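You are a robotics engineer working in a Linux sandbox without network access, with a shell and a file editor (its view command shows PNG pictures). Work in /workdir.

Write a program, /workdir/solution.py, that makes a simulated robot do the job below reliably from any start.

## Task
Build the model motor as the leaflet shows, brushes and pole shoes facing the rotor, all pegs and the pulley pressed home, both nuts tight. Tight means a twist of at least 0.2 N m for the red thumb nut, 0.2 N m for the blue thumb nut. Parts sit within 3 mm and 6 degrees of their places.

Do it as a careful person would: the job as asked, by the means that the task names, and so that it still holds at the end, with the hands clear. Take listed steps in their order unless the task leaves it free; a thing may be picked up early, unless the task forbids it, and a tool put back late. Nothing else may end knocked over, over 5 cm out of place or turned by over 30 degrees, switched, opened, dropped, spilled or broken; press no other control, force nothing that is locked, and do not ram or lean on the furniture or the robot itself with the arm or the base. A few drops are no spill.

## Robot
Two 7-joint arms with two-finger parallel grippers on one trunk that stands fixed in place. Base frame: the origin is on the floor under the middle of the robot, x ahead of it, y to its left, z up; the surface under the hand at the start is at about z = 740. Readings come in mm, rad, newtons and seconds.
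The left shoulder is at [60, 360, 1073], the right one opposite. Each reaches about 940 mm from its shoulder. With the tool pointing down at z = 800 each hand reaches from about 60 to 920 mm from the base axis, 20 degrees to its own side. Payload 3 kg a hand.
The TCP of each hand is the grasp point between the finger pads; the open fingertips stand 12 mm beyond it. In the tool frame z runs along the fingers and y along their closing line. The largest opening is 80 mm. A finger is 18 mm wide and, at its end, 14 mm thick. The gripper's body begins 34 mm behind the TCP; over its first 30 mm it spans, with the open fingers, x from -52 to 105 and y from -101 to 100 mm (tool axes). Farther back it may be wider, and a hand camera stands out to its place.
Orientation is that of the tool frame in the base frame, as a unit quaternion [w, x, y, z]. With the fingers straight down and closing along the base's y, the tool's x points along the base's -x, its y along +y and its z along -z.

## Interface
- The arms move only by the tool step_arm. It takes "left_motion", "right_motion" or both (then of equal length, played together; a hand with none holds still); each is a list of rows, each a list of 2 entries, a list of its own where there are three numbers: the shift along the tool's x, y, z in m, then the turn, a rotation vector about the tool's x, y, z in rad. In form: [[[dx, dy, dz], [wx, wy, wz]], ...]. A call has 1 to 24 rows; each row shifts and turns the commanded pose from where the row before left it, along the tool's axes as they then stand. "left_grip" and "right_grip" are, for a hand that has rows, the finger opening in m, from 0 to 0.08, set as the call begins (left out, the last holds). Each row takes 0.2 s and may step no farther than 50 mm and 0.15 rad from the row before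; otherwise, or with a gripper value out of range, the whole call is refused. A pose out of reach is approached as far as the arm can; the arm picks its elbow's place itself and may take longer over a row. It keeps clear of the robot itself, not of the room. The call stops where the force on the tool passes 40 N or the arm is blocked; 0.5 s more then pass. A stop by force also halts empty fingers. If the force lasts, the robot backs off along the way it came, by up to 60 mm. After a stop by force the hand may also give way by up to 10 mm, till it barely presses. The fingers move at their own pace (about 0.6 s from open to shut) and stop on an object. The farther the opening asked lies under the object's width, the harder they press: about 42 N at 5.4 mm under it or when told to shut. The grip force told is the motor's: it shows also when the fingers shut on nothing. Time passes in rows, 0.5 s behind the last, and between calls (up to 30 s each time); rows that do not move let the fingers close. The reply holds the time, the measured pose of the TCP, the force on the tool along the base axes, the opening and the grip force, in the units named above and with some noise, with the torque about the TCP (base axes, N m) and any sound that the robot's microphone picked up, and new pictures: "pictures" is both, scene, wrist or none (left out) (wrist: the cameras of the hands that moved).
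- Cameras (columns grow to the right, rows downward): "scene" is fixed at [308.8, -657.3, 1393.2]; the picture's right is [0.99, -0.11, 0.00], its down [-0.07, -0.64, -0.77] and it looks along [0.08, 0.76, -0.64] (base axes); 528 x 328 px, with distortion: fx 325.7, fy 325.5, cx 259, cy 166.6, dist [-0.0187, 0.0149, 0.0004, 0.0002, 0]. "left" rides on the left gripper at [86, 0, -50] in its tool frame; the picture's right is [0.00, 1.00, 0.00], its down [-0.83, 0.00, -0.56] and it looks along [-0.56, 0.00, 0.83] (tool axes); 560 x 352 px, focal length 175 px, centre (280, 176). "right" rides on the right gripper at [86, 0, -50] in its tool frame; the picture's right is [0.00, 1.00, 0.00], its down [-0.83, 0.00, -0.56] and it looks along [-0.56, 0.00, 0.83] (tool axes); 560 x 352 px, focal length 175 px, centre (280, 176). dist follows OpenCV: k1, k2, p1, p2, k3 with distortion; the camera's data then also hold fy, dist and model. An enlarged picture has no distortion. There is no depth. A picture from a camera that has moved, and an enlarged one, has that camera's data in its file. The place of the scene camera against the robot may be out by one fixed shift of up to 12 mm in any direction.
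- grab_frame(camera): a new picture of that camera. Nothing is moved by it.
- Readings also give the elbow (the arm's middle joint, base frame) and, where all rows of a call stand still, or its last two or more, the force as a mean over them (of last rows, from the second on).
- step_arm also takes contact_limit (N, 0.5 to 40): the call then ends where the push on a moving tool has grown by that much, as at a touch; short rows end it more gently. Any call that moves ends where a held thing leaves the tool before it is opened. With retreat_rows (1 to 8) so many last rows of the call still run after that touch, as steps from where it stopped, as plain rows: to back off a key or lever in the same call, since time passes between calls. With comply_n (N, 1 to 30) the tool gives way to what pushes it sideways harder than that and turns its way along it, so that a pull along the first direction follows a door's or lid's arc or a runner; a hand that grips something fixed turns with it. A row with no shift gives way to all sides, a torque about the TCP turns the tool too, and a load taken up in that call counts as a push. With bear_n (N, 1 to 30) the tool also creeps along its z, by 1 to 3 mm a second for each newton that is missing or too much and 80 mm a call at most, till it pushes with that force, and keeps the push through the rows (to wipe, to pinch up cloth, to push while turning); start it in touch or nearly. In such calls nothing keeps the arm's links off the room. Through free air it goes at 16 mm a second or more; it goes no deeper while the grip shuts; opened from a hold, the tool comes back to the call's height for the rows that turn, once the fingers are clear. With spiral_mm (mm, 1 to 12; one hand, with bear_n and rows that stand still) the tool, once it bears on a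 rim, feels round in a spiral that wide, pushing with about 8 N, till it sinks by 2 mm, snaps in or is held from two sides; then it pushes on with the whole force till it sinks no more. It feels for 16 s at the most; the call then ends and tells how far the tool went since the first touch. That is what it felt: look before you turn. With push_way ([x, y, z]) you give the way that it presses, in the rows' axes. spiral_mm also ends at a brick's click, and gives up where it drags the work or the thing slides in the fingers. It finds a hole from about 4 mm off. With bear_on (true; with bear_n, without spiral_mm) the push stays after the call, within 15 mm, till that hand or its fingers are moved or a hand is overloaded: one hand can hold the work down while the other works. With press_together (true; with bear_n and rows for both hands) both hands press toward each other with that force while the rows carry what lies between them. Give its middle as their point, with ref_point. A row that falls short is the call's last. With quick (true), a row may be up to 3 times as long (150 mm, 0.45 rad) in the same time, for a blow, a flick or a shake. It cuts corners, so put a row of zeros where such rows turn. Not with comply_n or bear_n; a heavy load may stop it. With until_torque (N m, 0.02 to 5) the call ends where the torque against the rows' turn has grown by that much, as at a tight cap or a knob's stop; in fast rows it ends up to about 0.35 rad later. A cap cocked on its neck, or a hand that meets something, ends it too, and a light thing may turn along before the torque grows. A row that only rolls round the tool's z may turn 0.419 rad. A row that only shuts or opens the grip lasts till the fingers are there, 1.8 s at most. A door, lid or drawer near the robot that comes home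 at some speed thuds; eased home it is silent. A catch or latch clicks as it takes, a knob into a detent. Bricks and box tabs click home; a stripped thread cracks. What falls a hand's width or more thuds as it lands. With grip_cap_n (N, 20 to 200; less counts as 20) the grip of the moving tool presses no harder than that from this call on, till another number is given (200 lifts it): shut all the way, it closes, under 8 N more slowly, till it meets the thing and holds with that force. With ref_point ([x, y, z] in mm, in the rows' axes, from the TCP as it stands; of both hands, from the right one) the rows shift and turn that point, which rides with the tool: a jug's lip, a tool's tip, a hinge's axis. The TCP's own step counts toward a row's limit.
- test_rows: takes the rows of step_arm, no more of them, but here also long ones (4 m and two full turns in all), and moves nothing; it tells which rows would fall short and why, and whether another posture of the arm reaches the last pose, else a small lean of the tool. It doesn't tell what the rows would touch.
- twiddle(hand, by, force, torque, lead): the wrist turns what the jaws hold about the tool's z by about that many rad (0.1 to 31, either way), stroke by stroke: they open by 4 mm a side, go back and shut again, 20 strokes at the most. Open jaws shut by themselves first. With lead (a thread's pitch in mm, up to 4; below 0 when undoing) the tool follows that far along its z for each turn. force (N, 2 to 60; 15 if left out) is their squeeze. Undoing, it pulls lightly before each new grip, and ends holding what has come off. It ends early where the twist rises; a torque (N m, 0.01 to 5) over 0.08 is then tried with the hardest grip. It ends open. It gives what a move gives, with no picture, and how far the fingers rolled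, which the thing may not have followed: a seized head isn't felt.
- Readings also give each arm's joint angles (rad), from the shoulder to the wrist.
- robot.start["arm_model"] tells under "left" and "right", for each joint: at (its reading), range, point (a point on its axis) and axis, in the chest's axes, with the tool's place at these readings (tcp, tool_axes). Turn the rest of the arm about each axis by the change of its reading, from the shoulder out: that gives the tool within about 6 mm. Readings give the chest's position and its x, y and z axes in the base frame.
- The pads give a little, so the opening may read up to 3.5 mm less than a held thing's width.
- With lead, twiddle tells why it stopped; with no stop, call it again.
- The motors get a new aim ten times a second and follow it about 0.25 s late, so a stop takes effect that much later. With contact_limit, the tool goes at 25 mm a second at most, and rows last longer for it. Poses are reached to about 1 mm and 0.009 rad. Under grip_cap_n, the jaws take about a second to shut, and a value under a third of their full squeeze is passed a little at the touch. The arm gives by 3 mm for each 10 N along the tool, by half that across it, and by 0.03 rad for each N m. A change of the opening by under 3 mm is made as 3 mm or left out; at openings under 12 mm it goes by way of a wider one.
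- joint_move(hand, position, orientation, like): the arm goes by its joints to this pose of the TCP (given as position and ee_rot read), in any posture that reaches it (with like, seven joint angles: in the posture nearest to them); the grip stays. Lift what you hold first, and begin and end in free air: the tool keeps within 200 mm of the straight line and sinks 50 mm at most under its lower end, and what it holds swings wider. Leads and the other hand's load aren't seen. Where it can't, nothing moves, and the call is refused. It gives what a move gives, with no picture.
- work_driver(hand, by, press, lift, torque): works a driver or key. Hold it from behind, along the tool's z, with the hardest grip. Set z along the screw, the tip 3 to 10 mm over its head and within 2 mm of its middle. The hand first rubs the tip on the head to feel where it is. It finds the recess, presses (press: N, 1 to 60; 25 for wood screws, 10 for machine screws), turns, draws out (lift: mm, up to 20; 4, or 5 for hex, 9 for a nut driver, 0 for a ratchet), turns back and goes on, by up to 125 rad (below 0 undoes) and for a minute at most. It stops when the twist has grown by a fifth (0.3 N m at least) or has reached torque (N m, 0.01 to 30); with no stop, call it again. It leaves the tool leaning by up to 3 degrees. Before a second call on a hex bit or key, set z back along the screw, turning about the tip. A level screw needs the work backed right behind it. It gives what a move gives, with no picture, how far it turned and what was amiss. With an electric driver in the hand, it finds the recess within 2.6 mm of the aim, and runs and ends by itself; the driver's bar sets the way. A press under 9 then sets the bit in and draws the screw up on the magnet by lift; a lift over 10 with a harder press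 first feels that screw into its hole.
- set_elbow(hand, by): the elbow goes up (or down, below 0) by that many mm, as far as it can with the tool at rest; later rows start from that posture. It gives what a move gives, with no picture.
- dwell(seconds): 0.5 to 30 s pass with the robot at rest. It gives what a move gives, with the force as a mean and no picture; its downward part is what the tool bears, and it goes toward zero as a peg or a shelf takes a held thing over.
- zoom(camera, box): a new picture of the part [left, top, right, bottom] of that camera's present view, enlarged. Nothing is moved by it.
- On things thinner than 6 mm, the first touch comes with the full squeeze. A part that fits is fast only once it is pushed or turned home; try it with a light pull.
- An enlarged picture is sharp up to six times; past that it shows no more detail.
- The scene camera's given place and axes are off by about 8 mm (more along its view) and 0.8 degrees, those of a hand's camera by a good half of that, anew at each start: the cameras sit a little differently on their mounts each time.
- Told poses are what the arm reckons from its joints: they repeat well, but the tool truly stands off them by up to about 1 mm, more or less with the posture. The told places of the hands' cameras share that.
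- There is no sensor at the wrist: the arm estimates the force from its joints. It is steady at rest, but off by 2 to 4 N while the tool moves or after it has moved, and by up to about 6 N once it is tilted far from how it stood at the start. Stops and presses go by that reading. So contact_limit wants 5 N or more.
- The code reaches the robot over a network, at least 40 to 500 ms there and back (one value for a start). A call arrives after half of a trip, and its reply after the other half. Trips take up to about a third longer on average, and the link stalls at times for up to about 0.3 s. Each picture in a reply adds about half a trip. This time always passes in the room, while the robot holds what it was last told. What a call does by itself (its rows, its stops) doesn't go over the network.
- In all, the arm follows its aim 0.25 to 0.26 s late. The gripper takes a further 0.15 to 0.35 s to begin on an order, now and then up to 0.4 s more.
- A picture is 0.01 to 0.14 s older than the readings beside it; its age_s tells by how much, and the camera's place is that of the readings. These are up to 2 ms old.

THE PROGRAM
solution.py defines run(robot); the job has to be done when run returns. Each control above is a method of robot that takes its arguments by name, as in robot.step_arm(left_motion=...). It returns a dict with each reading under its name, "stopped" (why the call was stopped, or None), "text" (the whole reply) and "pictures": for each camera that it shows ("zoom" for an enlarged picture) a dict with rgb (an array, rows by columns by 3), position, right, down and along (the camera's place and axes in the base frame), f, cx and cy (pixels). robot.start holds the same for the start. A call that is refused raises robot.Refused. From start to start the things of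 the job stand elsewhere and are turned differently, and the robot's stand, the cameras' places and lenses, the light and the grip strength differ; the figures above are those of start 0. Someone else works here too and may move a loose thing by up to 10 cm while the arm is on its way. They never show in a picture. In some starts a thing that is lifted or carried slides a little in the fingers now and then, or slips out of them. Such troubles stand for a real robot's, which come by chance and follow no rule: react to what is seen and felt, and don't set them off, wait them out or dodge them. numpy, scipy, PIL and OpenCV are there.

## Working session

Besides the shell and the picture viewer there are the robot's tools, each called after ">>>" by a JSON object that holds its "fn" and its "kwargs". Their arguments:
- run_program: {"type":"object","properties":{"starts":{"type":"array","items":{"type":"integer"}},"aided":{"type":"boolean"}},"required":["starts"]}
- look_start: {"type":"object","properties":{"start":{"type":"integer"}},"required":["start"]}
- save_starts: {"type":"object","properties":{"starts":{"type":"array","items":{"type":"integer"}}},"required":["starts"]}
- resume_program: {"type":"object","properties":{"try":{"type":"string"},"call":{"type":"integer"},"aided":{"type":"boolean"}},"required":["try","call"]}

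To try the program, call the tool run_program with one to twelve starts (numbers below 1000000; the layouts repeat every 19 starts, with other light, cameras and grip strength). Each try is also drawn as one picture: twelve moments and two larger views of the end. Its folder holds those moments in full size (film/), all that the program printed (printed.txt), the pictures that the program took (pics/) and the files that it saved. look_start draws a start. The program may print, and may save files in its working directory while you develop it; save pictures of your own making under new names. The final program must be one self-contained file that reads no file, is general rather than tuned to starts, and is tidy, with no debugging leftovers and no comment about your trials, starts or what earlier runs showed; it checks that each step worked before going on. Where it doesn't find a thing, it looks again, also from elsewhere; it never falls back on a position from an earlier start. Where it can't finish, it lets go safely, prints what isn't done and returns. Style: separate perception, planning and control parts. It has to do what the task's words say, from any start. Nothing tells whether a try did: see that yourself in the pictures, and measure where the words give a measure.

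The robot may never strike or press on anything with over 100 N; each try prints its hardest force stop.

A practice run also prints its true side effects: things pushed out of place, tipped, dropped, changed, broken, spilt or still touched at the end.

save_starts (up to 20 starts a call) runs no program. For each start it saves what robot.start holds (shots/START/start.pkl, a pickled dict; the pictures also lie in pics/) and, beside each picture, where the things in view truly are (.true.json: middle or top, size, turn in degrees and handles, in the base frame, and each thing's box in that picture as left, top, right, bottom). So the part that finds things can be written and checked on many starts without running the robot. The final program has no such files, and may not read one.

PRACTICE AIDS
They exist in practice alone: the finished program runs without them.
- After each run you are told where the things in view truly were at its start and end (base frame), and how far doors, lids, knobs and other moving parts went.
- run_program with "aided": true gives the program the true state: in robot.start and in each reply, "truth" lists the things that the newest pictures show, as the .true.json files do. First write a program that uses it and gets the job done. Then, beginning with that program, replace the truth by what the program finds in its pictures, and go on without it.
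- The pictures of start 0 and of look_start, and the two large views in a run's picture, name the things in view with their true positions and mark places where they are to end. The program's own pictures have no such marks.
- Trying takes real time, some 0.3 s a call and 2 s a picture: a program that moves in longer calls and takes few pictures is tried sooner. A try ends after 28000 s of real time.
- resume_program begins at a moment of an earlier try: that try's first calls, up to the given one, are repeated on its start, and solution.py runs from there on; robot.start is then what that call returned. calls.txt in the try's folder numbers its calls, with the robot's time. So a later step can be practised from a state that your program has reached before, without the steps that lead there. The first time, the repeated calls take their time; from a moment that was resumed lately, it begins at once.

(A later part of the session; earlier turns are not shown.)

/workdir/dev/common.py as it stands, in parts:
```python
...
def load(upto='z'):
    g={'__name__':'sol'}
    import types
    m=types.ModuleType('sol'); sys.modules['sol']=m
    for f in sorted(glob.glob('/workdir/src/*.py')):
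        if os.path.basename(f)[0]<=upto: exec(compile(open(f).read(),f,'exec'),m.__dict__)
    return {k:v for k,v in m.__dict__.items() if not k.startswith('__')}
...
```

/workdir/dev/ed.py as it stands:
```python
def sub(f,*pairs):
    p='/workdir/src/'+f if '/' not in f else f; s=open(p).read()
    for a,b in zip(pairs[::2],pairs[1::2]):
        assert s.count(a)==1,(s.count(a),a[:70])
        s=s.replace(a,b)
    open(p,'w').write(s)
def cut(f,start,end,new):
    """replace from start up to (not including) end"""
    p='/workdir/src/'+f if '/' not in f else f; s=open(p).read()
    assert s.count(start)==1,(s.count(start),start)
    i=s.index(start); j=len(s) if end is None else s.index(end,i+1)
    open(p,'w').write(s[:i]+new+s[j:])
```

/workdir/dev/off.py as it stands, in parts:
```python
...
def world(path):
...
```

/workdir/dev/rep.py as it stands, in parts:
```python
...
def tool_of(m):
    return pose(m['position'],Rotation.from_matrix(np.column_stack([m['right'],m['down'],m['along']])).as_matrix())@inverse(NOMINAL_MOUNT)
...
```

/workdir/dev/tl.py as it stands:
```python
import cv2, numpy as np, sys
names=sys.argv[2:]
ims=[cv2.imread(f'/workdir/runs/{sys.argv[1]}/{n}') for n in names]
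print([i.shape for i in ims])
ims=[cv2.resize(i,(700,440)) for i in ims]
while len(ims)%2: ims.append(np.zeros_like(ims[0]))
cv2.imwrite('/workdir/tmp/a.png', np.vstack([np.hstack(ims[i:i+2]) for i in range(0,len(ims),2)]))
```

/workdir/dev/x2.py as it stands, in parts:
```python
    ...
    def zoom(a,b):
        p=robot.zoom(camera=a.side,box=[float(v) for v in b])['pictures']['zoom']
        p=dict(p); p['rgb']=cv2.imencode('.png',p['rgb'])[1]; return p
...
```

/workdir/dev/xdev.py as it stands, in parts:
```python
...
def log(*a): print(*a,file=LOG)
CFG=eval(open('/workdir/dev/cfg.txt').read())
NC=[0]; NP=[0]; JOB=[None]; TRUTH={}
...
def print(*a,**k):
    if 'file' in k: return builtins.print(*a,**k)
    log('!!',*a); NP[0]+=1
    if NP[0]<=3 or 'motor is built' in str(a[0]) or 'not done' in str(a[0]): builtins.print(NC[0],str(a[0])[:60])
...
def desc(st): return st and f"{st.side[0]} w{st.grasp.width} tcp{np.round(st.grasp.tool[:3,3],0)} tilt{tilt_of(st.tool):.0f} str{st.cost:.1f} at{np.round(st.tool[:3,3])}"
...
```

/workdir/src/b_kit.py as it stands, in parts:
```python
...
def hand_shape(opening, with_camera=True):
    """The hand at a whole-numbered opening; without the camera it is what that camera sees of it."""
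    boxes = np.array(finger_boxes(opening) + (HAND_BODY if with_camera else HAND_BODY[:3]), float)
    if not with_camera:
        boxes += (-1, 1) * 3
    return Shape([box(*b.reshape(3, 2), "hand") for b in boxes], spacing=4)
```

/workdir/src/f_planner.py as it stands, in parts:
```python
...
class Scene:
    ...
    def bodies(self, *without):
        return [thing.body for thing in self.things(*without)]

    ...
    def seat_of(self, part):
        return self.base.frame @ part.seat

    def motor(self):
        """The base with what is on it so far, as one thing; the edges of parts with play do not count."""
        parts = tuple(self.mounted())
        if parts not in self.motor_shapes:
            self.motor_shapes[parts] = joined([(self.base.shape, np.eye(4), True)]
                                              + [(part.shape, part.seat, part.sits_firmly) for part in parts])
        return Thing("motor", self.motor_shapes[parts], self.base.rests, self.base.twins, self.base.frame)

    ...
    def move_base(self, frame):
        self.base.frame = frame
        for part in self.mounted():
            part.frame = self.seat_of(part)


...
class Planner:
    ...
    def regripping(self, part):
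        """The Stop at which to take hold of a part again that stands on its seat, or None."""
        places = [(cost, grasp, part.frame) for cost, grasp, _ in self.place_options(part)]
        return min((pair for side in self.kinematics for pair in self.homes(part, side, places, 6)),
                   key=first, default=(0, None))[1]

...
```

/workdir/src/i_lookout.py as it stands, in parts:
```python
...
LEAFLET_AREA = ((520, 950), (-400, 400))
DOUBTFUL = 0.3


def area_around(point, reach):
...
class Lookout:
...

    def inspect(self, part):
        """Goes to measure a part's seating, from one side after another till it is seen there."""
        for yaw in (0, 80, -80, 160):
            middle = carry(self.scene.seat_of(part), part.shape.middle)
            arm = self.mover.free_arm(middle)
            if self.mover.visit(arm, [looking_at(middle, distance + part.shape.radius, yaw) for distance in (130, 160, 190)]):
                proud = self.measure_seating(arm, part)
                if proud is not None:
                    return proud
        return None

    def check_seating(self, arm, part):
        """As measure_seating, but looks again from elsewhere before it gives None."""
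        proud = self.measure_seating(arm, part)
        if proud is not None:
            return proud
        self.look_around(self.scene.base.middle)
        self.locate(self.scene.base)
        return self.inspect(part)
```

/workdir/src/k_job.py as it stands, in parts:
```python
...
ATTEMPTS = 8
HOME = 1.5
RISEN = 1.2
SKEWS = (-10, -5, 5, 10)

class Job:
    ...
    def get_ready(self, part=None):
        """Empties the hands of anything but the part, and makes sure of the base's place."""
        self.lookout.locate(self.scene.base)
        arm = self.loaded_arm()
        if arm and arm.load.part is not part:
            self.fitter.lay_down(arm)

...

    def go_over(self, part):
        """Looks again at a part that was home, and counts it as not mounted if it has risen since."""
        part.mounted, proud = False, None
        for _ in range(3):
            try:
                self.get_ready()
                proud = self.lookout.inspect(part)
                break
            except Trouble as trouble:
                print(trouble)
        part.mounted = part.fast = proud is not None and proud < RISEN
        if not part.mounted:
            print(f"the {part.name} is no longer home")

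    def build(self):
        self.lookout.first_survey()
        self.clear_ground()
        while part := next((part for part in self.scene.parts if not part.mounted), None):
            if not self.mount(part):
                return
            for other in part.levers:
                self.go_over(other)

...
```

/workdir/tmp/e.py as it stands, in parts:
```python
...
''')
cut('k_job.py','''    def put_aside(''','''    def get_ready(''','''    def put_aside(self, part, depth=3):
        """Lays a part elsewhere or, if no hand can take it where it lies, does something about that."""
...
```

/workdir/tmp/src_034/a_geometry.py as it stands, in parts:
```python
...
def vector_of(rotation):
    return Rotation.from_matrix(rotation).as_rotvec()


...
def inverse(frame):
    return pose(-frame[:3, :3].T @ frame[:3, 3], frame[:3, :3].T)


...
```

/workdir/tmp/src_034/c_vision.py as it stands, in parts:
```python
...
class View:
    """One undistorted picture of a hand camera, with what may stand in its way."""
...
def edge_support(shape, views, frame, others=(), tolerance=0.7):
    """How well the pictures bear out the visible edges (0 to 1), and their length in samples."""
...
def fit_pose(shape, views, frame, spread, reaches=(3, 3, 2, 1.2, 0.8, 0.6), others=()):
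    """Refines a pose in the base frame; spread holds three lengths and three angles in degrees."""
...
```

```bash
cd /workdir; cut -c1-190 runs/038_start42/log.txt | grep -v " join "
```

```text
  seat 630 proud=0.14 sup 0.55 0.73 base [ 7.1  1.3 -0. ][-0.1  0.1  0.4] felt [ 0.  0. -0.]
  seat 634 proud=0.2 sup 0.43 0.71 base [ 0.  0. -0.][ 0. -0. -0.] felt [0.  0.  0.1]
  seat 638 proud=-1.25 sup 0.75 0.54 base [-0.2  0.  -0.2][-0. -0. -0.] felt [-0.   0.   0.2]
  seat 642 proud=-0.61 sup 0.93 0.65 base [ 0.2 -0.   0.6][0. 0. 0.] felt [-0.   0.  -1.3]
  seat 646 proud=-1.02 sup 0.70 0.59 base [-0.  -0.1 -0.3][-0. -0.  0.] felt [-0.   0.  -0.6]
  seat 650 proud=1.67 sup 0.60 0.65 base [-0.1 -0.  -0.1][ 0.1  0.1 -0. ] felt [ 0. -0. -1.]
 653 1047.2 step r  [451.3 -77.3 885.8] F [ 0.6 -0.6  0.8] w 41.8 
  seat 656 proud=1.54 sup 0.73 0.62 base [ 0.4 -0.2 -0.2][-0.1 -0.  -0.1] felt [0.  0.  1.7]
 657 1051.5 step r  [450.8 -77.6 996.6] F [-0.7  0.4  0.1] w 41.8 
 658 1053.4 step r  [ 450.4  -77.7 1106. ] F [-0.7  0.  -0.6] w 41.8 
 659 1055.0 step r  [ 450.8  -77.1 1171.1] F [ 0.1  1.  -0.2] w 41.8 
 660 1056.8 step r  [ 451.3  -77.9 1280.6] F [-1.4  1.3 -0.8] w 41.8 
 663 1066.7 step r  [452.9 -78.4 885.5] F [0.9 0.  0.9] w 41.8 
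  seat 666 proud=1.53 sup 0.61 0.70 base [0.  0.1 0.2][ 0.  -0.1  0. ] felt [ 0.  -0.   1.5]
SCAN black cap [(0, 0.2), (45, -1.25), (90, -0.61), (135, -1.02), (-45, 1.67), (-90, 1.54), (-135, 1.53)]
  seat 670 proud=0.84 sup 0.59 0.77 base [-0.1  0.1 -0.1][ 0.   0.1 -0. ] felt [0. 0. 0.]
  seat 674 proud=1.96 sup 0.80 0.68 base [-0.4 -0.2  0.2][-0.   0.   0.1] felt [-0.   0.   0.8]
  seat 678 proud=1.59 sup 0.84 0.77 base [ 0.3  0.2 -0.2][-0.  -0.1 -0. ] felt [-0.  0.  2.]
  seat 682 proud=2.26 sup 0.66 0.70 base [-0.3 -0.1  0.1][-0.   0.1  0. ] felt [ 0.  -0.   1.6]
  seat 686 proud=-0.41 sup 0.63 0.54 base [ 0.3 -0.2  0.2][ 0.  -0.  -0.1] felt [ 0.  -0.   2.3]
  seat 690 proud=-0.1 sup 0.86 0.67 base [-0.1  0.3 -0. ][ 0. -0.  0.] felt [ 0.   0.  -0.4]
  way None [ 0.03 -0.02  0.34  2.67  0.01  0.5   1.93] [-1.14 -1.2   1.56  2.54  1.35  1.27  1.85]
  seat 694 proud=-0.47 sup 0.69 0.57 base [-0.2 -0.7 -0.3][0.  0.  0.1] felt [ 0.  -0.  -0.1]
SCAN white cap [(0, 0.84), (45, 1.96), (90, 1.59), (135, 2.26), (-45, -0.41), (-90, -0.1), (-135, -0.47)]
  regripping white cap 0s l w47.5 tcp[-0.  0. 11.] tilt0 str0.0 at[ 451. -212.  814.]
 698 1126.8 step l left_grip=0.056 [ 450.7 -212.   899.1] F [ 0.6 -0.5 -0.5] w 56.2 
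  look 700 True sup 0.88/119 [0.7 1.2 0.9][ 1.  -0.   0.3]
 701 1129.9 step l  [ 452.3 -211.6  855.1] F [ 0.4 -0.9  1.2] w 56.2 
  look 703 True sup 0.87/120 [-0.1  0.1  0.3][-0.5  0.2 -0.1]
 704 1134.2 step l contact_limi=7.0 [ 451.7 -210.5  814.2] F [ 0.4 -1.3 -1. ] w 56.2 
 705 1136.2 step l left_grip=0.0 [ 451.4 -210.7  814.2] F [ 0.1 -0.8 -0.5] w 47.5 
 706 1137.9 step l  [ 451.4 -210.6  814.2] F [ 0.7 -1.5 -3. ] w 47.5 
 707 1138.9 step l  [ 451.4 -210.6  814.2] F [ 0.8 -1.7 -6.2] w 47.5 
 708 1139.9 step l  [ 451.4 -210.6  814.3] F [ 0.6 -1.7 -8.9] w 47.5 
 709 1140.9 step l  [ 451.3 -210.5  816.1] F [ -0.6  -1.1 -10.3] w 47.5 
 710 1141.9 step l  [ 451.3 -210.5  816.1] F [ -0.2  -1.3 -10.6] w 47.5 
 711 1142.8 step l  [ 451.1 -210.2  817.8] F [ -0.2  -0.9 -13.3] w 47.5 
 712 1143.8 step l  [ 451.1 -210.1  818. ] F [ -0.2  -1.  -13.3] w 47.5 
 713 1144.8 step l  [ 451.3 -209.9  819.2] F [  0.4  -0.3 -12.3] w 47.5 
 714 1145.8 step l  [ 451.8 -210.1  819.9] F [ -0.8   1.2 -12.9] w 47.5 
 715 1146.9 step l  [ 451.6 -209.9  820.2] F [ -0.2   2.4 -13.3] w 47.5 
 716 1147.8 step l  [ 451.7 -210.1  821.1] F [  0.2   1.6 -13.9] w 47.5 
 717 1148.8 step l  [ 451.6 -209.8  822.6] F [  0.6   2.2 -13.9] w 47.5 
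 718 1151.8 step l left_grip=0.056 [ 451.4 -210.   821.2] F [-0.8 -0.8  0.5] w 56.5 
 719 1153.6 step l  [ 451.8 -210.6  871.9] F [-0.1 -1.3  1. ] w 56.5 
  seat 725 proud=0.32 sup 0.87 0.80 base [1.3 0.6 0.3][ 0.  -0.  -0.1] felt [-2.2  0.4  9.5]
  seat 729 proud=0.55 sup 0.84 0.71 base [ 0.  -0.1 -0.1][-0. -0.  0.] felt [0.  0.  0.3]
  seat 733 proud=0.97 sup 0.86 0.78 base [-0.1  0.1  0.1][-0.  0.  0.] felt [-0.   0.   0.5]
  seat 737 proud=0.94 sup 0.79 0.71 base [-0.1 -0.  -0.1][ 0.  0. -0.] felt [-0. -0.  1.]
  seat 741 proud=0.26 sup 0.74 0.61 base [ 0.1 -0.1  0.2][ 0. -0. -0.] felt [0.  0.  0.9]
  seat 745 proud=0.12 sup 0.87 0.67 base [0.1 0.3 0.1][-0.   0.1  0. ] felt [0.  0.  0.3]
  way None [ 0.18 -0.02  0.19  2.67  0.01  0.5   1.93] [-1.14 -1.2   1.56  2.54  1.35  1.27  1.85]
  seat 749 proud=0.32 sup 0.74 0.62 base [-0.5 -0.7 -0.6][-0.  -0.1  0.1] felt [0.  0.  0.1]
SCAN white cap [(0, 0.32), (45, 0.55), (90, 0.97), (135, 0.94), (-45, 0.26), (-90, 0.12), (-135, 0.32)]
  seat 753 proud=0.41 sup 0.87 0.77 base [0.4 0.6 0.5][ 0.   0.1 -0.1] felt [0.  0.  0.3]
== 6 yellow brush holder call 753
!! not done: yellow brush holder, green brush holder, red pole shoe, blue pole shoe, first coil, second coil, bridge, red nut, blue nut
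== end 754 13.880095256
```

```bash
cd /workdir; python3 dev/tl.py 038_start42 v0634_seat.jpg v0670_seat.jpg v0642_seat.jpg v0656_seat.jpg v0678_seat.jpg v0725_seat.jpg
```

```text
[(352, 560, 3), (352, 560, 3), (352, 560, 3), (352, 560, 3), (352, 560, 3), (352, 560, 3)]
```

View /workdir/tmp/a.png

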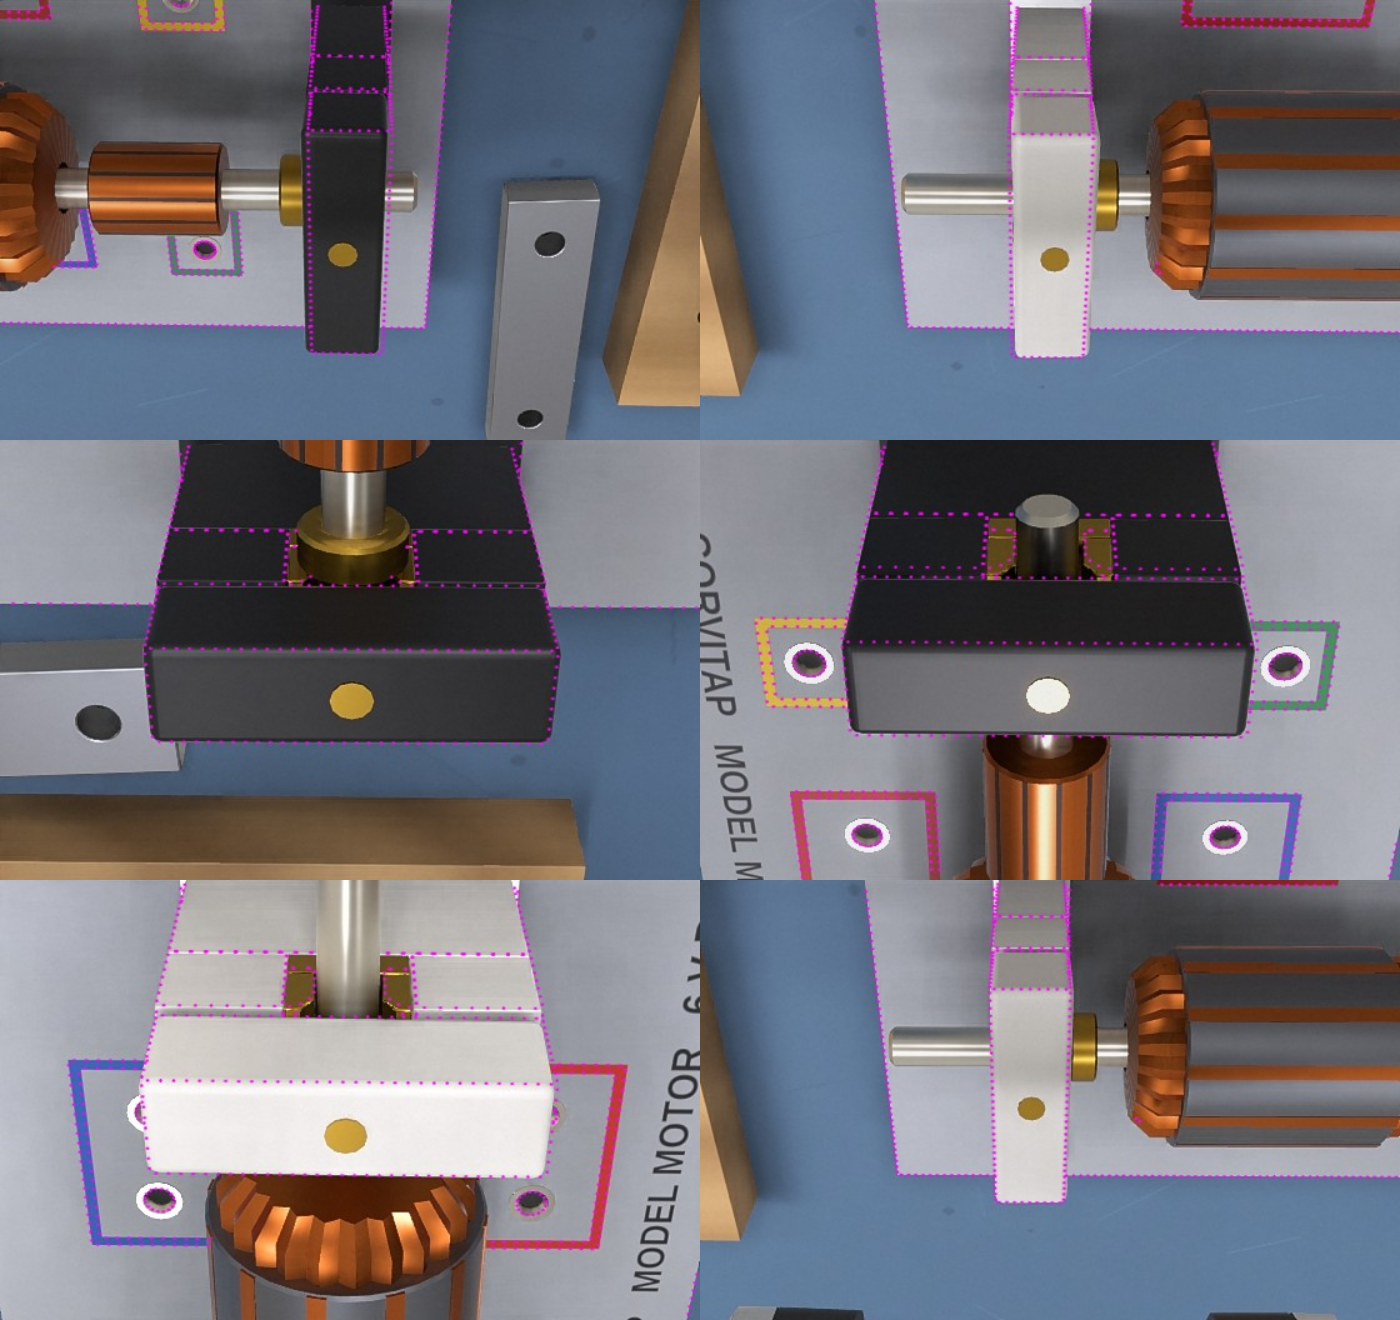

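```bash
cd /workdir; cat > dev/t.py <<'EOF'
from rep import *
np.set_printoptions(precision=2,suppress=True)
run='038_start42'; sc,pl=world('034_start42/ck6'); st=pickle.load(open('/workdir/runs/034_start42/ck6.pkl','rb')); M=st['arms']['right'][0]
sc.parts[5].mounted=False; sc.parts[5].frame=None
fs=sorted([f for f in glob.glob(f'/workdir/runs/{run}/pics/*zoom.json')],key=lambda f:int(f.split('/')[-1].split('_')[0]))
print(len(fs))
def V(f):
    m=json.load(open(f)); m['rgb']=np.array(Image.open(f[:-4]+'png').convert('RGB')); t=tool_of(m); return View(m,t,M,[(hand_shape(42,False),t)])
vs=[V(f) for f in fs]
base0=pickle.load(open(f'/workdir/runs/{run}/ck6.pkl','rb'))['frames'][0]
for k,sel in ((3,range(2,16)),(4,range(16,30)),(4,range(32,46))):
    p=sc.parts[k]; sc.parts[3].mounted=sc.parts[4].mounted=False
    W=[vs[i] for i in sel]; m=sc.motor(); F=fit_pose(m.shape,W,base0,(2,2,.5,.1,.1,.5),(3,3,2,1.2,.8,.6)); sc.move_base(F)
    for q in (p,sc.parts[k-3]):
        G=fit_pose(q.shape,W[::2],sc.seat_of(q),(1,1,1,4,4,4),(2,1.2,.8,.6,.6),sc.bodies(q)); d=inverse(sc.seat_of(q))@G
        print(q.name,d[:3,3],np.degrees(vector_of(d[:3,:3])),edge_support(q.shape,W[::2],G,sc.bodies(q)))
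EOF
cd dev; python3 t.py
```

```text
49
black cap [ 0.59 -0.15  0.52] [-0.55  1.25  0.09] (np.float64(0.7013381032577373), np.float64(826.2365501287452))
black post [ 0.38 -0.25  0.08] [-0.88 -0.35  0.04] (np.float64(0.20003712801526582), np.float64(1168.8087953073068))
white cap [-0.81  0.19  0.67] [-0.52  0.16 -0.07] (np.float64(0.8147891728687383), np.float64(777.7470219485376))
white post [-0.02  0.08  0.64] [-0.16 -0.18 -0.01] (np.float64(0.34741059192489654), np.float64(1212.7241235863312))
white cap [-0.48  0.2   0.57] [-0.2   1.75 -0.09] (np.float64(0.7093677082950068), np.float64(826.9424850306035))
white post [0.01 0.17 0.49] [ 0.17  0.13 -0.08] (np.float64(0.33407574240506577), np.float64(1187.8905257984536))
```

```bash
cd /workdir; cat > dev/t.py <<'EOF'
import sys; sys.path.insert(0,'/workdir/dev')
from ed import *
sub('i_lookout.py',
'''    def inspect(self, part):
        """Goes to measure a part's seating, from one side after another till it is seen there."""
        for yaw in (0, 80, -80, 160):
''','''    def inspect(self, part, yaws=(0, 80, -80, 160)):
        """Goes to measure a part's seating, from one side after another till it is seen there."""
        for yaw in yaws:
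''',
'''    def check_seating(self, arm, part):''','''    def is_flush(self, part):
        """Whether a part is down on its seat. From two opposite sides, its sideways play cancels out."""
        readings = [self.inspect(part, (yaw, yaw / 2, 0)) for yaw in (80, -80)]
        return None not in readings and np.mean(readings) < RISEN

    def check_seating(self, arm, part):''',
'DOUBTFUL = 0.3\n','DOUBTFUL = 0.3\nRISEN = 1.4\n')
cut('k_job.py','    def go_over(self, part):','    def build(self):','''    def go_over(self, part):
        """Looks again at a part that was home, and counts it as not mounted if it has risen since."""
        part.mounted = False
        for _ in range(3):
            try:
                self.get_ready()
                part.mounted = part.fast = self.lookout.is_flush(part)
                return
            except Trouble as trouble:
                print(trouble)

''')
sub('k_job.py','HOME = 1.5\nRISEN = 1.2\n','HOME = 1.5\n')
EOF
python3 dev/t.py; cat dev/ed.py; sed -n '/def go_over/,/def wind_up/p' src/k_job.py; python3 dev/build.py z xdev.py
cat > dev/t.py <<'EOF'
from off import *
for f in sorted(glob.glob('/workdir/runs/03[24]*/ck6.pkl')):
    sc,pl=world(f[14:-4]); o=[]
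    for c in sc.parts[3:5]:
        c.mounted=False; o.append(desc(pl.regripping(c))); c.mounted=True
    print(f[14:-8],o)
EOF
cd dev; python3 t.py
```

```text
def sub(f,*pairs):
    p='/workdir/src/'+f if '/' not in f else f; s=open(p).read()
    for a,b in zip(pairs[::2],pairs[1::2]):
        assert s.count(a)==1,(s.count(a),a[:70])
        s=s.replace(a,b)
    open(p,'w').write(s)
def cut(f,start,end,new):
    """replace from start up to (not including) end"""
    p='/workdir/src/'+f if '/' not in f else f; s=open(p).read()
    assert s.count(start)==1,(s.count(start),start)
    i=s.index(start); j=len(s) if end is None else s.index(end,i+1)
    open(p,'w').write(s[:i]+new+s[j:])
    def go_over(self, part):
        """Looks again at a part that was home, and counts it as not mounted if it has risen since."""
        part.mounted = False
        for _ in range(3):
            try:
                self.get_ready()
                part.mounted = part.fast = self.lookout.is_flush(part)
                return
            except Trouble as trouble:
                print(trouble)

    def build(self):
        self.lookout.first_survey()
        self.clear_ground()
        while part := next((part for part in self.scene.parts if not part.mounted), None):
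            if not self.mount(part):
                return
            for other in part.levers:
                self.go_over(other)

    def wind_up(self):
2961 lines
032_start32 ['r w47.5 tcp[-0.  0. 11.] tilt0 str0.0', 'r w47.5 tcp[-0.  0. 11.] tilt0 str0.0']
032_start33 ['r w47.5 tcp[-0.  0. 11.] tilt0 str0.0', 'l w47.5 tcp[-0.  0. 11.] tilt0 str0.0']
032_start34 ['l w47.5 tcp[-0.  0. 11.] tilt0 str0.0', 'l w47.5 tcp[-0.  0. 11.] tilt0 str0.0']
032_start35 ['l w47.5 tcp[-0.  0. 11.] tilt0 str0.0', 'l w47.5 tcp[-0.  0. 11.] tilt0 str0.0']
032_start36 ['l w47.5 tcp[-0.  0. 11.] tilt0 str0.0', 'l w47.5 tcp[-0.  0. 11.] tilt0 str0.0']
032_start37 ['r w47.5 tcp[-0.  0. 11.] tilt0 str0.0', 'l w47.5 tcp[-0.  0. 11.] tilt0 str0.0']
032_start38 ['r w47.5 tcp[-0.  0. 11.] tilt0 str0.0', 'l w47.5 tcp[-0.  0. 11.] tilt0 str0.0']
032_start39 ['r w47.5 tcp[-0.  0. 11.] tilt0 str0.0', 'l w47.5 tcp[-0.  0. 11.] tilt0 str0.0']
032_start41 ['l w47.5 tcp[-0.  0. 11.] tilt0 str0.0', 'l w47.5 tcp[-0.  0. 11.] tilt0 str0.0']
034_start42 ['l w47.5 tcp[-0.  0. 11.] tilt0 str0.0', 'l w47.5 tcp[-0.  0. 11.] tilt0 str0.0']
034_start43 ['r w47.5 tcp[-0.  0. 11.] tilt0 str0.0', 'l w47.5 tcp[-0.  0. 11.] tilt0 str0.0']
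034_start44 ['r w47.5 tcp[-0.  0. 11.] tilt0 str0.0', 'l w47.5 tcp[-0.  0. 11.] tilt0 str0.0']
034_start45 ['r w47.5 tcp[-0.  0. 11.] tilt0 str0.0', 'r w47.5 tcp[-0.  0. 11.] tilt0 str0.0']
034_start46 ['l w47.5 tcp[-0.  0. 11.] tilt0 str0.0', 'l w47.5 tcp[-0.  0. 11.] tilt0 str0.0']
034_start47 ['r w47.5 tcp[-0.  0. 11.] tilt0 str0.0', 'r w47.5 tcp[-0.  0. 11.] tilt0 str0.0']
034_start49 ['r w47.5 tcp[-0.  0. 11.] tilt0 str0.0', 'r w47.5 tcp[-0.  0. 11.] tilt0 str0.0']
034_start50 ['l w47.5 tcp[-0.  0. 11.] tilt0 str0.0', 'l w47.5 tcp[-0.  0. 11.] tilt0 str0.0']
034_start53 ['l w47.5 tcp[-0.  0. 11.] tilt0 str0.0', 'l w47.5 tcp[-0.  0. 11.] tilt0 str0.0']
```

```bash
cd /workdir; grep -v '^ [0-9]' runs/034_start49/log.txt | sed -n '/== 10/,/== 12/p' | cut -c1-170; echo; grep -v '^ [0-9]' runs/034_start50/log.txt | sed -n '/== 6/,/== 7/p' | cut -c1-170
```

```text
== 10 first coil call 585
  picking first coil 3s l w37 tcp[ 0.  0. 20.] tilt0 str0.5 at[386. 287. 760.]
  look 590 True sup 0.87/180 [ 0.2 -0.3 -0.3][-0.   0.1 -1.3]
  look 593 True sup 0.83/178 [-0.1 -0.  -0. ][ 0.  -0.  -1.3]
  load 599 slid=False sup 0.78/167 [-0.1  0.2  0.2][-0.  -0.1  0. ]
  placing first coil 0s l w37 tcp[ 0.  0. 21.] tilt0 str0.0 at[583.  42. 838.]
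!! the first coil has slipped out of the left hand
  find first coil 0.86 (array([391., 293., 753.]), array([-0., -0.,  1.]))
  picking first coil 3s l w37 tcp[ 0.  0. 20.] tilt0 str0.5 at[391. 293. 760.]
  look 619 True sup 0.87/184 [ 0.1 -0.6 -0.3][-0.   0.1  0.4]
  look 622 True sup 0.81/181 [-0.2 -0.1 -0.5][-0.   0.   0.4]
  load 628 slid=False sup 0.79/152 [-0.   0.2 -0.4][-0.  -0.2 -0. ]
  placing first coil 0s l w37 tcp[-1. -0. 20.] tilt0 str0.0 at[584.  42. 837.]
  load 633 slid=False sup 0.80/151 [ 0.   0.1 -0. ][ 0.   0.1 -0. ]
  motor 634 True sup 0.56/707 [-0.2  0.   0.3][-0.  0.  0.] [550.24  52.31 761.37]
  load 637 slid=False sup 0.78/151 [ 0.  0. -0.][-0.  0. -0.]
  motor 638 True sup 0.54/585 [ 0.1 -0.  -0.2][0. 0. 0.] [550.23  52.24 761.17]
  seat 645 proud=-0.23 sup 0.71 0.58 base [ 0.  -0.   0.1][ 0. -0.  0.] felt [ 0.  -0.2  0.2]
== 11 second coil call 645
  picking second coil 4s r w37 tcp[-0.  0. 20.] tilt0 str0.0 at[461. -94. 761.]
  look 651 True sup 0.90/184 [ 1.1 -0.6 -0.2][ 0.1 -0.   0.2]
  look 654 True sup 0.84/182 [0.1 0.  0.3][ 0.  -0.   0.1]
  load 660 slid=False sup 0.82/161 [-0.2 -0.2  0.1][-0. -0. -0.]
  placing second coil 0s r w37 tcp[ 0. -0. 20.] tilt0 str0.0 at[517.  42. 838.]
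!! the second coil has slipped out of the right hand
  find second coil 0.81 (array([458., -90., 758.]), array([0.78, 0.63, 0.  ]))
  picking second coil 8s None
  look 681 True sup 0.87/114 [-0.1  0.5 -0.3][-0.1  1.  -0.1]
  look 684 True sup 0.78/113 [ 0.  -0.1 -0.1][-0.1  1.  -0.2]
  load 690 slid=False sup 0.68/116 [-0.1 -0.2 -0. ][-0.  0. -0.]
  laying second coil 0s r w27 tcp[ 0. -0. 14.] tilt4 str0.0 at[ 551. -167.  779.]
  look 698 True sup 0.75/113 [ 1.  -0.5  0.3][1.1 0.5 0.3]
  picking second coil 8s None
  look 703 True sup 0.75/114 [ 0.5  0.1 -0.3][-0.   0.3 -0.1]
  look 706 True sup 0.73/113 [ 0.2 -0.1  0.2][-0.2  0.8 -0.1]
  load 712 slid=False sup 0.71/116 [-0.1 -0.3 -0.1][-0.1  0.  -0. ]
  laying second coil 0s r w27 tcp[-0. -0. 14.] tilt3 str0.0 at[ 600. -167.  779.]
  look 719 True sup 0.75/113 [ 2.9  0.1 -0.2][-0.6 -0.2 -0.1]
  picking second coil 7s None
  look 724 True sup 0.79/114 [0.4 0.  0.3][-0.6  0.7  0.3]
  look 727 True sup 0.83/113 [0.  0.1 0. ][0. 1. 0.]
  load 733 slid=False sup 0.72/116 [-0.1 -0.1 -0. ][-0.  0. -0.]
  laying second coil 0s r w27 tcp[-0. -0. 14.] tilt1 str0.0 at[ 551. -167.  779.]
  look 740 False sup 0.10/113 [0. 0. 0.][0. 0. 0.]
  find second coil 0.65 (array([ 520., -173.,  777.]), array([-0.18,  0.98,  0.03]))
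  picking second coil 7s None
  look 758 True sup 0.77/114 [0.4 0.4 0.6][ 0.  -0.4  0. ]
  look 761 True sup 0.77/113 [-0.2 -0.1  0.2][ 0.1 -0.7 -0. ]
  load 767 slid=False sup 0.65/116 [-0.1 -0.1 -0.1][ 0.  0. -0.]
  laying second coil 0s r w27 tcp[-1.  3. 14.] tilt12 str0.0 at[ 550. -167.  783.]
  look 774 True sup 0.80/113 [-0.7 -0.4 -0.3][-0.2 -0.5  0.1]
  picking second coil 6s None
  look 779 True sup 0.83/113 [ 0.2  0.1 -0.1][ 0.2 -0.2  0.2]
  look 782 True sup 0.80/113 [ 0.   0.1 -0. ][ 0.1 -0.2 -0.1]
  load 788 slid=False sup 0.70/116 [-0.   0.1 -0. ][0.1 0.  0. ]
  laying second coil 0s r w27 tcp[-0. -1. 13.] tilt3 str0.0 at[ 601. -167.  778.]
  look 795 True sup 0.78/113 [-0.6  0.1 -0.3][-1.3 -0.  -0.2]
!! the way for the second coil is not clear
  picking second coil 7s None
  look 800 True sup 0.85/113 [0.1 0.1 0.1][ 0.  -0.2 -0. ]
  look 803 True sup 0.79/113 [-0.1  0.  -0.2][-0.  -0.2 -0. ]
  load 809 slid=False sup 0.77/115 [ 0.  -0.1 -0. ][ 0.  0. -0.]
  laying second coil 0s r w27 tcp[-1. -0. 14.] tilt3 str0.0 at[ 551. -166.  779.]
  look 816 True sup 0.80/113 [-0.1  0.3  0.1][-0.1  0.2 -0. ]
  picking second coil 7s None
  look 821 True sup 0.83/113 [ 0.3 -0.   0.3][ 0.2 -0.1  0.1]
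  look 824 True sup 0.78/113 [ 0.  -0.1 -0. ][-0.2  0.2 -0.1]
  load 830 slid=False sup 0.69/116 [-0.1 -0.1 -0.1][-0.   0.1 -0. ]
  laying second coil 0s r w27 tcp[ 0. -0. 14.] tilt2 str0.0 at[ 600. -167.  778.]
  look 837 True sup 0.75/113 [-0.6 -0.1 -0.3][-0.2  0.2  0. ]
  picking second coil 7s r w37 tcp[-2.  6. 10.] tilt30 str0.0 at[ 601. -170.  783.]
  look 842 True sup 0.80/172 [ 0.1  0.4 -0.6][-1.2 -1.4  0.2]
  look 845 True sup 0.89/162 [ 0.1 -0.1  0. ][-0.8 -1.1 -0.7]
  load 851 slid=False sup 0.93/90 [-0.  -0.2 -0.3][-0.   0.1 -0. ]
  placing second coil 0s None
  handover second coil 3s ['r w37 tcp[-1.  5. 10.] tilt61 str0.0 at[ 501. -126.  951.]', 'l w37 tcp[-2. -1. 24.] tilt61 str0.0 at[ 501. -111.  954.]']
  load 854 slid=False sup 0.91/90 [ 0.  -0.  -0.1][ 0.  -0.1 -0. ]
  look 858 True sup 0.74/143 [-0.8 -0.5  0.1][0.6 0.1 0.1]
  look 861 True sup 0.77/146 [ 0.2  0.1 -0.3][1.2 0.1 0.4]
  load 867 slid=False sup 0.50/169 [0.1 0.1 0.2][-0.   0.2 -0. ]
  placing second coil 0s l w37 tcp[-1. -1. 23.] tilt14 str0.0 at[519.  42. 841.]
  load 872 slid=False sup 0.66/167 [0.3 0.1 0.4][-0.1 -0.6 -0. ]
  motor 873 True sup 0.61/997 [-0.1 -0.9 -0.4][ 0.1 -0.  -0.1] [550.03  52.01 761.18]
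  load 876 slid=False sup 0.67/168 [ 0.1 -0.1  0.1][-0.1 -0.4 -0. ]
  motor 877 True sup 0.62/778 [ 0.  -0.1  0. ][0. 0. 0.] [549.96  52.05 761.2 ]
  seat 884 proud=0.59 sup 0.73 0.54 base [0.1 0.1 0.1][-0. -0.  0.] felt [0.3 0.9 0.4]
== 12 bridge call 884

== 6 yellow brush holder call 435
  picking yellow brush holder 3s r w25.5 tcp[10.  0. 20.] tilt0 str0.0 at[426. 277. 757.]
  look 441 True sup 0.87/179 [0.1 0.2 0.3][ 0.3  0.  -0.2]
  look 444 True sup 0.86/173 [ 0.  -0.2  0.4][-0.   0.1 -0. ]
  load 450 slid=False sup 0.80/107 [ 0.  -0.2  0. ][ 0.   0.1 -0. ]
  placing yellow brush holder 0s None
  handover yellow brush holder 0s ['r w25.5 tcp[10. -0. 20.] tilt45 str0.0 at[449. 108. 903.]', 'l w13.5 tcp[ 0.  0. 50.] tilt45 str0.0 at[449. 137. 917.]']
  load 454 slid=False sup 0.65/106 [-0.  -0.  -0.1][-0.   0.2  0. ]
  look 458 True sup 0.56/87 [-0.5  1.3 -2.3][-0.4  0.   0.2]
  look 461 True sup 0.51/81 [ 0.5 -0.3 -0.5][-0.1 -0.3  0. ]
  load 468 slid=False sup 0.31/78 [ 0.1 -0.1  0.1][ 0.   0.2 -0. ]
  placing yellow brush holder 0s None
  handover yellow brush holder 0s None
  laying yellow brush holder 0s l w13.5 tcp[-0.  1. 50.] tilt72 str0.0 at[445. 325. 781.]
  look 478 False sup 0.03/98 [0. 0. 0.][0. 0. 0.]
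!! the yellow brush holder has to be taken afresh
  find yellow brush holder 0.84 (array([454., 294., 752.]), array([-0.  , -0.95,  0.3 ]))
  picking yellow brush holder 1s l w13.5 tcp[ 0. -7. 25.] tilt17 str0.9 at[453. 298. 767.]
  look 500 True sup 0.85/126 [ 0.7 -1.4  1.2][-1.7 -0.6 -0.8]
  look 503 True sup 0.78/122 [ 0.1 -0.7  0.4][-0.5 -0.2 -0. ]
  load 509 slid=False sup 0.74/100 [-0.1 -0.   0.1][-0.   0.1  0. ]
  placing yellow brush holder 0s None
  handover yellow brush holder 0s ['l w13.5 tcp[-0. -7. 25.] tilt45 str0.0 at[450. 133. 837.]', 'r w13.5 tcp[ 0.  0. 50.] tilt45 str0.0 at[449. 110. 850.]']
512 joint_move REFUSED it found no way there; nothing moved [ 2.09  0.26 -1.78  2.67  0.47  0.81  0.87] [ 1.2  -0.08 -0.92  2.7   0.45  0.69  0.03] [403.21 220.37 875.14]
  load 518 slid=False sup 0.78/100 [ 0.  -0.   0.1][-0.  -0.1  0. ]
  look 523 True sup 0.54/96 [ 0.3 -1.2 -0.5][0.4 0.2 0.1]
  look 526 True sup 0.58/79 [-0.   0.5  2.2][-0.3 -0.5  0.2]
  load 532 slid=True sup 0.79/77 [ 0.9 -0.2 -1.5][ 0.  -3.4 -0.1]
  placing yellow brush holder 0s r w13.5 tcp[-0.  0. 51.] tilt3 str0.0 at[417.  -9. 813.]
  load 538 slid=False sup 0.72/77 [-0.1 -0.  -0. ][ 0.   0.1 -0. ]
  motor 539 True sup 0.73/556 [-0.1 -0.5 -0.1][ 0.1  0.  -0.1] [448.92 -47.2  762.18]
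  load 542 slid=False sup 0.74/77 [-0.  0.  0.][-0.1  0.1 -0. ]
  motor 543 True sup 0.77/465 [0.1 0.  0.1][0. 0. 0.] [448.93 -47.3  762.25]
  seat 551 proud=1.02 sup 0.62 0.70 base [ 0.2  0.1 -0.2][-0.  0.  0.] felt [-0.4  0.2  0.1]
== 7 green brush holder call 551
```

```bash
cd /workdir; sed -n 328,375p src/f_planner.py; cat dev/dry.py; grep -n "stable_ups" -B2 -A22 src/a_geometry.py | head -70; ls runs/034_start50/none*
```

```text
    def meeting(self, part, side, giving, taking):
        """Stops of the giving and the taking arm at which they can both hold the part, or None."""
        grasps = {side: giving, self.other(side): taking}
        left, right = grasps["left"].tool[:3, 2], grasps["right"].tool[:3, 2]
        facing = left @ right < -0.8
        across = unit(right - left + 1e-3 * grasps["left"].tool[:3, 0])
        down = giving.tool[:3, 0] if left @ right < -0.99 else left + right
        level = frame_from((0, 0, 0), across, across * (across @ down) - down)
        level = inverse(pose((giving.contact + taking.contact) / 2) @ level)
        base = self.scene.base.middle
        spots = [(np.clip(base[0], 430, 500), np.clip(base[1] + y, -130, 130)) for y in (-170, 170)]
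        spots.sort(key=lambda spot: -abs(spot[1] - base[1]))
        rolls = range(-180, 180, 45) if facing else (-50, -25, 0, 25, 50)
        candidates = [((roll / 60) ** 2 * (not facing) + (yaw / 50) ** 2, turn("z", yaw) @ turn("y", roll) @ level)
                      for roll in rolls for yaw in (-35, 0, 35)]
        cloud = self.scene.cloud(np.r_[spots[0], TABLE + 100], 330, part)

        def complete(attitude):
            for height in (100, 130, 165, 210):
                frame = shift(*spots[0], TABLE + height) @ attitude
                if all(self.in_free_air(frame @ grasp.tool, self.boxes(grasp.opening, part, grasp), cloud)
                       for grasp in grasps.values()):
                    stops = [self.stop(name, grasp, frame) for name, grasp in grasps.items()]
                    if all(stops) and self.limbs_apart(*stops):
                        return stops[0].cost + stops[1].cost + height / 200, stops
                    if height > 140:
                        break
            return None

        return cheapest(candidates, complete, 6)

    def limbs_apart(self, one, other):
        limbs = [self.kinematics[stop.side].limb(stop.joints) for stop in (one, other)]
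        return np.linalg.norm(limbs[0][:, None] - limbs[1], axis=2).min() > 2 * LIMB_RADIUS + 15

    def within_reach(self, side, options, each):
        """(cost, Stop) for the cheapest (cost, grasp, frame) options that an arm reaches; so many for each width."""
        stops, families, failed, kept = [], set(), collections.Counter(), collections.Counter()
        for cost, grasp, frame in sorted(options, key=first):
            if kept[grasp.width] < each and failed[kind_of(grasp, frame)] < 40 and grasp.family not in families:
                stop = self.stop(side, grasp, frame)
                if stop:
                    stops.append((cost + stop.cost, stop))
                    kept[grasp.width] += 1
                    families.update([grasp.family] if stop.cost < 0.5 else [])
                else:
                    failed[kind_of(grasp, frame)] += 1
from off import *
import builtins, types
def dry(run,verbose=False):
    st=pickle.load(open(f'/workdir/runs/{run}.pkl','rb')); sc0,_=world(run)
    class R: start=st['start']; Refused=ValueError
    job=Job(R); sc=job.scene; ev=[]
    for t,u in zip([sc.base,*sc.holders,*sc.parts],[sc0.base,*sc0.holders,*sc0.parts]): t.frame=u.frame; t.mounted=u.mounted
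    sc.fixtures=sc0.fixtures; mv=job.mover; pl=job.planner
    def put(arm,tool,j=None):
        arm.tool=arm.aim=tool; jj=arm.kinematics.solve(tool,arm.joints if j is None else j)
        if jj is None: ev.append('IK!')
        else: arm.joints=jj
        if arm.load: arm.load.part.frame=tool@inverse(arm.load.grasp.tool)
        return {'stopped':None,'text':''}
    for a in mv.arms.values():
        a.glide=lambda *t,a=a,opening=None,**k:(setattr(a,'width',opening or a.width),put(a,t[-1]))[1]
        a.swing=lambda t,j,a=a:put(a,t,j)
    def locate(t):
        if t.frame is None: raise Trouble('not found '+t.name)
    job.lookout.locate=locate; job.lookout.reconsider=lambda p:None; job.lookout.first_survey=lambda:None; job.lookout.check_seating=lambda a,p:0.0
    F=job.fitter
    def pick(part,stop):
        arm=mv.take_turn(stop.side); mv.travel(arm,stop.tool@shift(z=-85),stop.joints,stop.grasp.opening); put(arm,stop.tool)
        arm.load=Load(part,stop.grasp,stop.grasp.width); put(arm,shift(z=45)@stop.tool); ev.append(part.name.split()[0][:2]+part.name.split()[-1][:2]+':'+stop.side[0]+f'{tilt_of(stop.tool):.0f}'); return arm
    def drag(part,stop,end):
        arm=mv.take_turn(stop.side); mv.travel(arm,stop.tool@shift(z=-85),stop.joints,stop.grasp.width); part.frame=end@inverse(stop.tool)@part.frame; put(arm,shift(z=50)@end); ev.append('DRAG '+part.name)
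    def hand_over(g,giving,taking):
        part,t=g.load.part,g.other; mv.travel(g,giving.tool,giving.joints); mv.travel(t,taking.tool@shift(z=-70),taking.joints,taking.grasp.opening); put(t,taking.tool)
        g.load=None; t.load=Load(part,taking.grasp,taking.grasp.width); put(g,g.tool@shift(z=-60)); ev[-1]+='H'; return t
    def lay_down(arm):
        part=arm.load.part; stop=pl.laying(part,arm.side,arm.load.grasp)
        if stop is None: raise Trouble('no place')
        mv.take_turn(arm.side); mv.travel(arm,shift(z=70)@stop.tool,stop.joints); put(arm,stop.tool); arm.load=None; put(arm,stop.tool@shift(z=-45)); ev[-1]+='LAY'
    def bring_home(arm,stop):
        part=arm.load.part; mv.take_turn(arm.side); mv.travel(arm,shift(z=40)@pose(-(part.travel+6)*sc.seat_of(part)[:3,:3]@part.way)@stop.tool,stop.joints)
        if part.goes_on_sideways:
            b=pl.bracing(); mv.travel(arm.other,b.tool@shift(z=-50),b.joints,56)
        put(arm,stop.tool); arm.load=None; part.frame=sc.seat_of(part); part.fast=True; put(arm,stop.tool@shift(z=-40)); ev[-1]+=f'{tilt_of(stop.tool):.0f}'.rjust(3,'_'); return True
    F.pick,F.drag,F.hand_over,F.lay_down,F.bring_home=pick,drag,hand_over,lay_down,bring_home
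    sys.modules['sol'].print=lambda *a:ev.append('['+str(a[0])[:44]+']'); sys.modules['sol'].ATTEMPTS=2
    t=time.process_time(); job.run(); print(run[4:],round(time.process_time()-t),' '.join(e for e in ev if verbose or not(':' in e and 'LAY' not in e and '[' not in e)),flush=True)
    return job
if __name__=='__main__':
    for r in sys.argv[1:]:
        try: dry(r if '/' in r else r+'/ck_o',os.environ.get('V'))
        except Exception: import traceback; print(r,traceback.format_exc()[-600:])
205-
206-    @functools.cached_property
207:    def stable_ups(self):
208-        """The axes that can point up while the shape lies still on a level top."""
209-        centre = self.skin_points.mean(axis=0)
210-        ups = []
211-        for *normal, offset in np.unique(np.round(ConvexHull(self.corners).equations, 3), axis=0):
212-            foot = carry(upright(normal), self.corners[self.corners @ normal + offset > -0.3] - centre)[:, :2]
213-            if -ConvexHull(foot, qhull_options="QJ").equations[:, 2].max() > 0.2 * -(centre @ normal + offset):
214-                ups.append(-unit(normal))
215-        return ups
216-
217-    def depth(self, points):
218-        return np.min([solid.depth(points) for solid in self.solids], axis=0)
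219-
220-    def blocks(self, points, eye):
221-        return np.any([solid.blocks(points, eye) for solid in self.solids], axis=0)
222-
223-    def edges_seen_from(self, eye):
224-        """Indices of the creases and contours that show from a point in the shape's frame."""
225-        front = np.einsum("nkd,nd->nk", self.edge_faces, eye - self.edge_points) > 0
226-        index = np.flatnonzero(np.where(self.edge_sharp, front.any(axis=1), front[:, 0] != front[:, 1]))
227-        return index[~self.blocks(self.edge_points[index], eye)]
228-
229-    def skin_seen_from(self, eye):
runs/034_start50/none245.pkl
runs/034_start50/none468.pkl
runs/034_start50/none802.pkl
runs/034_start50/none830.pkl
runs/034_start50/none857.pkl
```

```bash
cd /workdir; cat src/e_kinematics.py; python3 dev/tl.py 034_start50 v0461_look.jpg v0468_load.jpg
```

```text
# ======================================================================================
# Planning: the arms' reach, and the room that the hands need
# ======================================================================================

class Kinematics:
    """Forward and inverse kinematics of one arm in the base frame."""

    def __init__(self, model, chest):
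        self.zero = np.array(model["at"])
        self.low, self.high = np.array(model["range"]).T
        self.points = carry(chest, model["point"])
        self.axes = unit(model["axis"]) @ chest[:3, :3].T
        self.tool = chest @ frame_from(model["tcp"], *model["tool_axes"][1:])
        self.cross = np.array([np.cross(np.eye(3), axis) for axis in self.axes])
        self.cross_twice = self.cross @ self.cross

    def forward(self, joints):
        """The tool's pose, a point on each joint's axis, and the Jacobian (in m and rad)."""
        angles = (joints - self.zero)[:, None, None]
        turns = np.eye(3) + np.sin(angles) * self.cross + (1 - np.cos(angles)) * self.cross_twice
        rotation, offset = np.eye(3), np.zeros(3)
        points, axes = np.empty((7, 3)), np.empty((7, 3))
        for k in range(7):
            points[k], axes[k] = rotation @ self.points[k] + offset, rotation @ self.axes[k]
            rotation = rotation @ turns[k]
            offset = points[k] - rotation @ self.points[k]
        tool = pose(offset, rotation) @ self.tool
        return tool, points, np.vstack([np.cross(axes, tool[:3, 3] - points).T / 1000, axes.T])

    def may_reach(self, tool):
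        """A quick test: whether the wrist would be neither too near to the shoulder nor too far from it."""
        return 210 < np.linalg.norm(carry(tool, (0, 0, -207)) - self.points[0]) < 815

    def limb(self, joints):
        """Points along the forearm, from the elbow to the wrist."""
        elbow, wrist = self.forward(joints)[1][[3, 5]]
        return np.linspace(elbow, wrist, 6)

    def strain(self, joints):
        """Grows as joints near their ends, the elbow swings out or the arm stretches."""
        room = np.minimum(joints - self.low, self.high - joints)
        near_end = np.maximum(np.array([0.7, 0.6, 0.7, 0.35, 0.7, 0.5, 0.6]) - room, 0)
        return 12 * np.sum(near_end ** 2) + 0.5 * joints[2] ** 2 + 4 * max(1.0 - joints[3], 0) ** 2

    def solve(self, target, seed, relax=False, rounds=40):
        """Joints that reach the target from a seed, or None; relax also lets the elbow find its ease."""
        joints = np.array(seed, float)
        for count in range(rounds):
            tool, _, jacobian = self.forward(joints)
            swing = cv2.Rodrigues(target[:3, :3] @ tool[:3, :3].T)[0][:, 0]
            error = np.r_[(target[:3, 3] - tool[:3, 3]) / 1000, swing]
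            step = jacobian.T @ np.linalg.solve(jacobian @ jacobian.T + 1e-4 * np.eye(6), error)
            slide = 0.0
            if relax and count < rounds - 6:
                free = np.linalg.svd(jacobian)[2][-1]
                before, here, after = (self.strain(joints + step + k * free) for k in (-0.1, 0, 0.1))
                slide = np.clip(0.05 * (before - after) / max(before - 2 * here + after, 0.01), -0.25, 0.25)
                step = step + slide * free
            if np.abs(error).max() < 3e-4 and abs(slide) < 0.02:
                return joints
            joints = np.clip(joints + step / max(np.abs(step).max() / 0.5, 1), self.low + 0.03, self.high - 0.03)
        return None

    def legs(self, start, end):
        """The postures that cut a move by the joints into legs on which the tool keeps near a straight line."""
        path = np.array([self.forward(joints)[0][:3, 3] for joints in np.linspace(start, end, 9)])
        line = np.linspace(path[0], path[-1], 9)
        if np.linalg.norm(path - line, axis=1).max() < 120 and path[:, 2].min() > line[:, 2].min() - 25:
            return [end]
        return self.legs(start, (start + end) / 2) + self.legs((start + end) / 2, end)

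    def posture(self, target):
        """The most comfortable elbow-up posture for a pose, or None."""
        found = []
        for roll, wrist in ((0.0, -0.8), (0.9, -0.8), (-0.9, -0.8)):
            reach = target[:3, 3] - 100 * target[:3, 2] - self.points[0]
            seed = np.array([np.arctan2(reach[1], reach[0]) * np.sign(self.axes[0, 2]), 0.1, 0, 2.1, roll, 0.9, wrist])
            tool = self.forward(seed)[0]
            swing = rotation_of(np.cross(target[:3, 2], tool[:3, 2])) @ target[:3, :3]
            about = np.arctan2(swing[:, 0] @ tool[:3, 1], swing[:, 0] @ tool[:3, 0])
            seed[6] += about * np.sign(self.axes[6] @ self.tool[:3, 2])
            joints = self.solve(target, np.clip(seed, self.low + 0.1, self.high - 0.1), relax=True)
            if joints is not None:
                found.append(joints)
                if self.strain(joints) < 0.5:
                    break
        return min(found, key=self.strain, default=None)
[(352, 560, 3), (352, 560, 3)]
```

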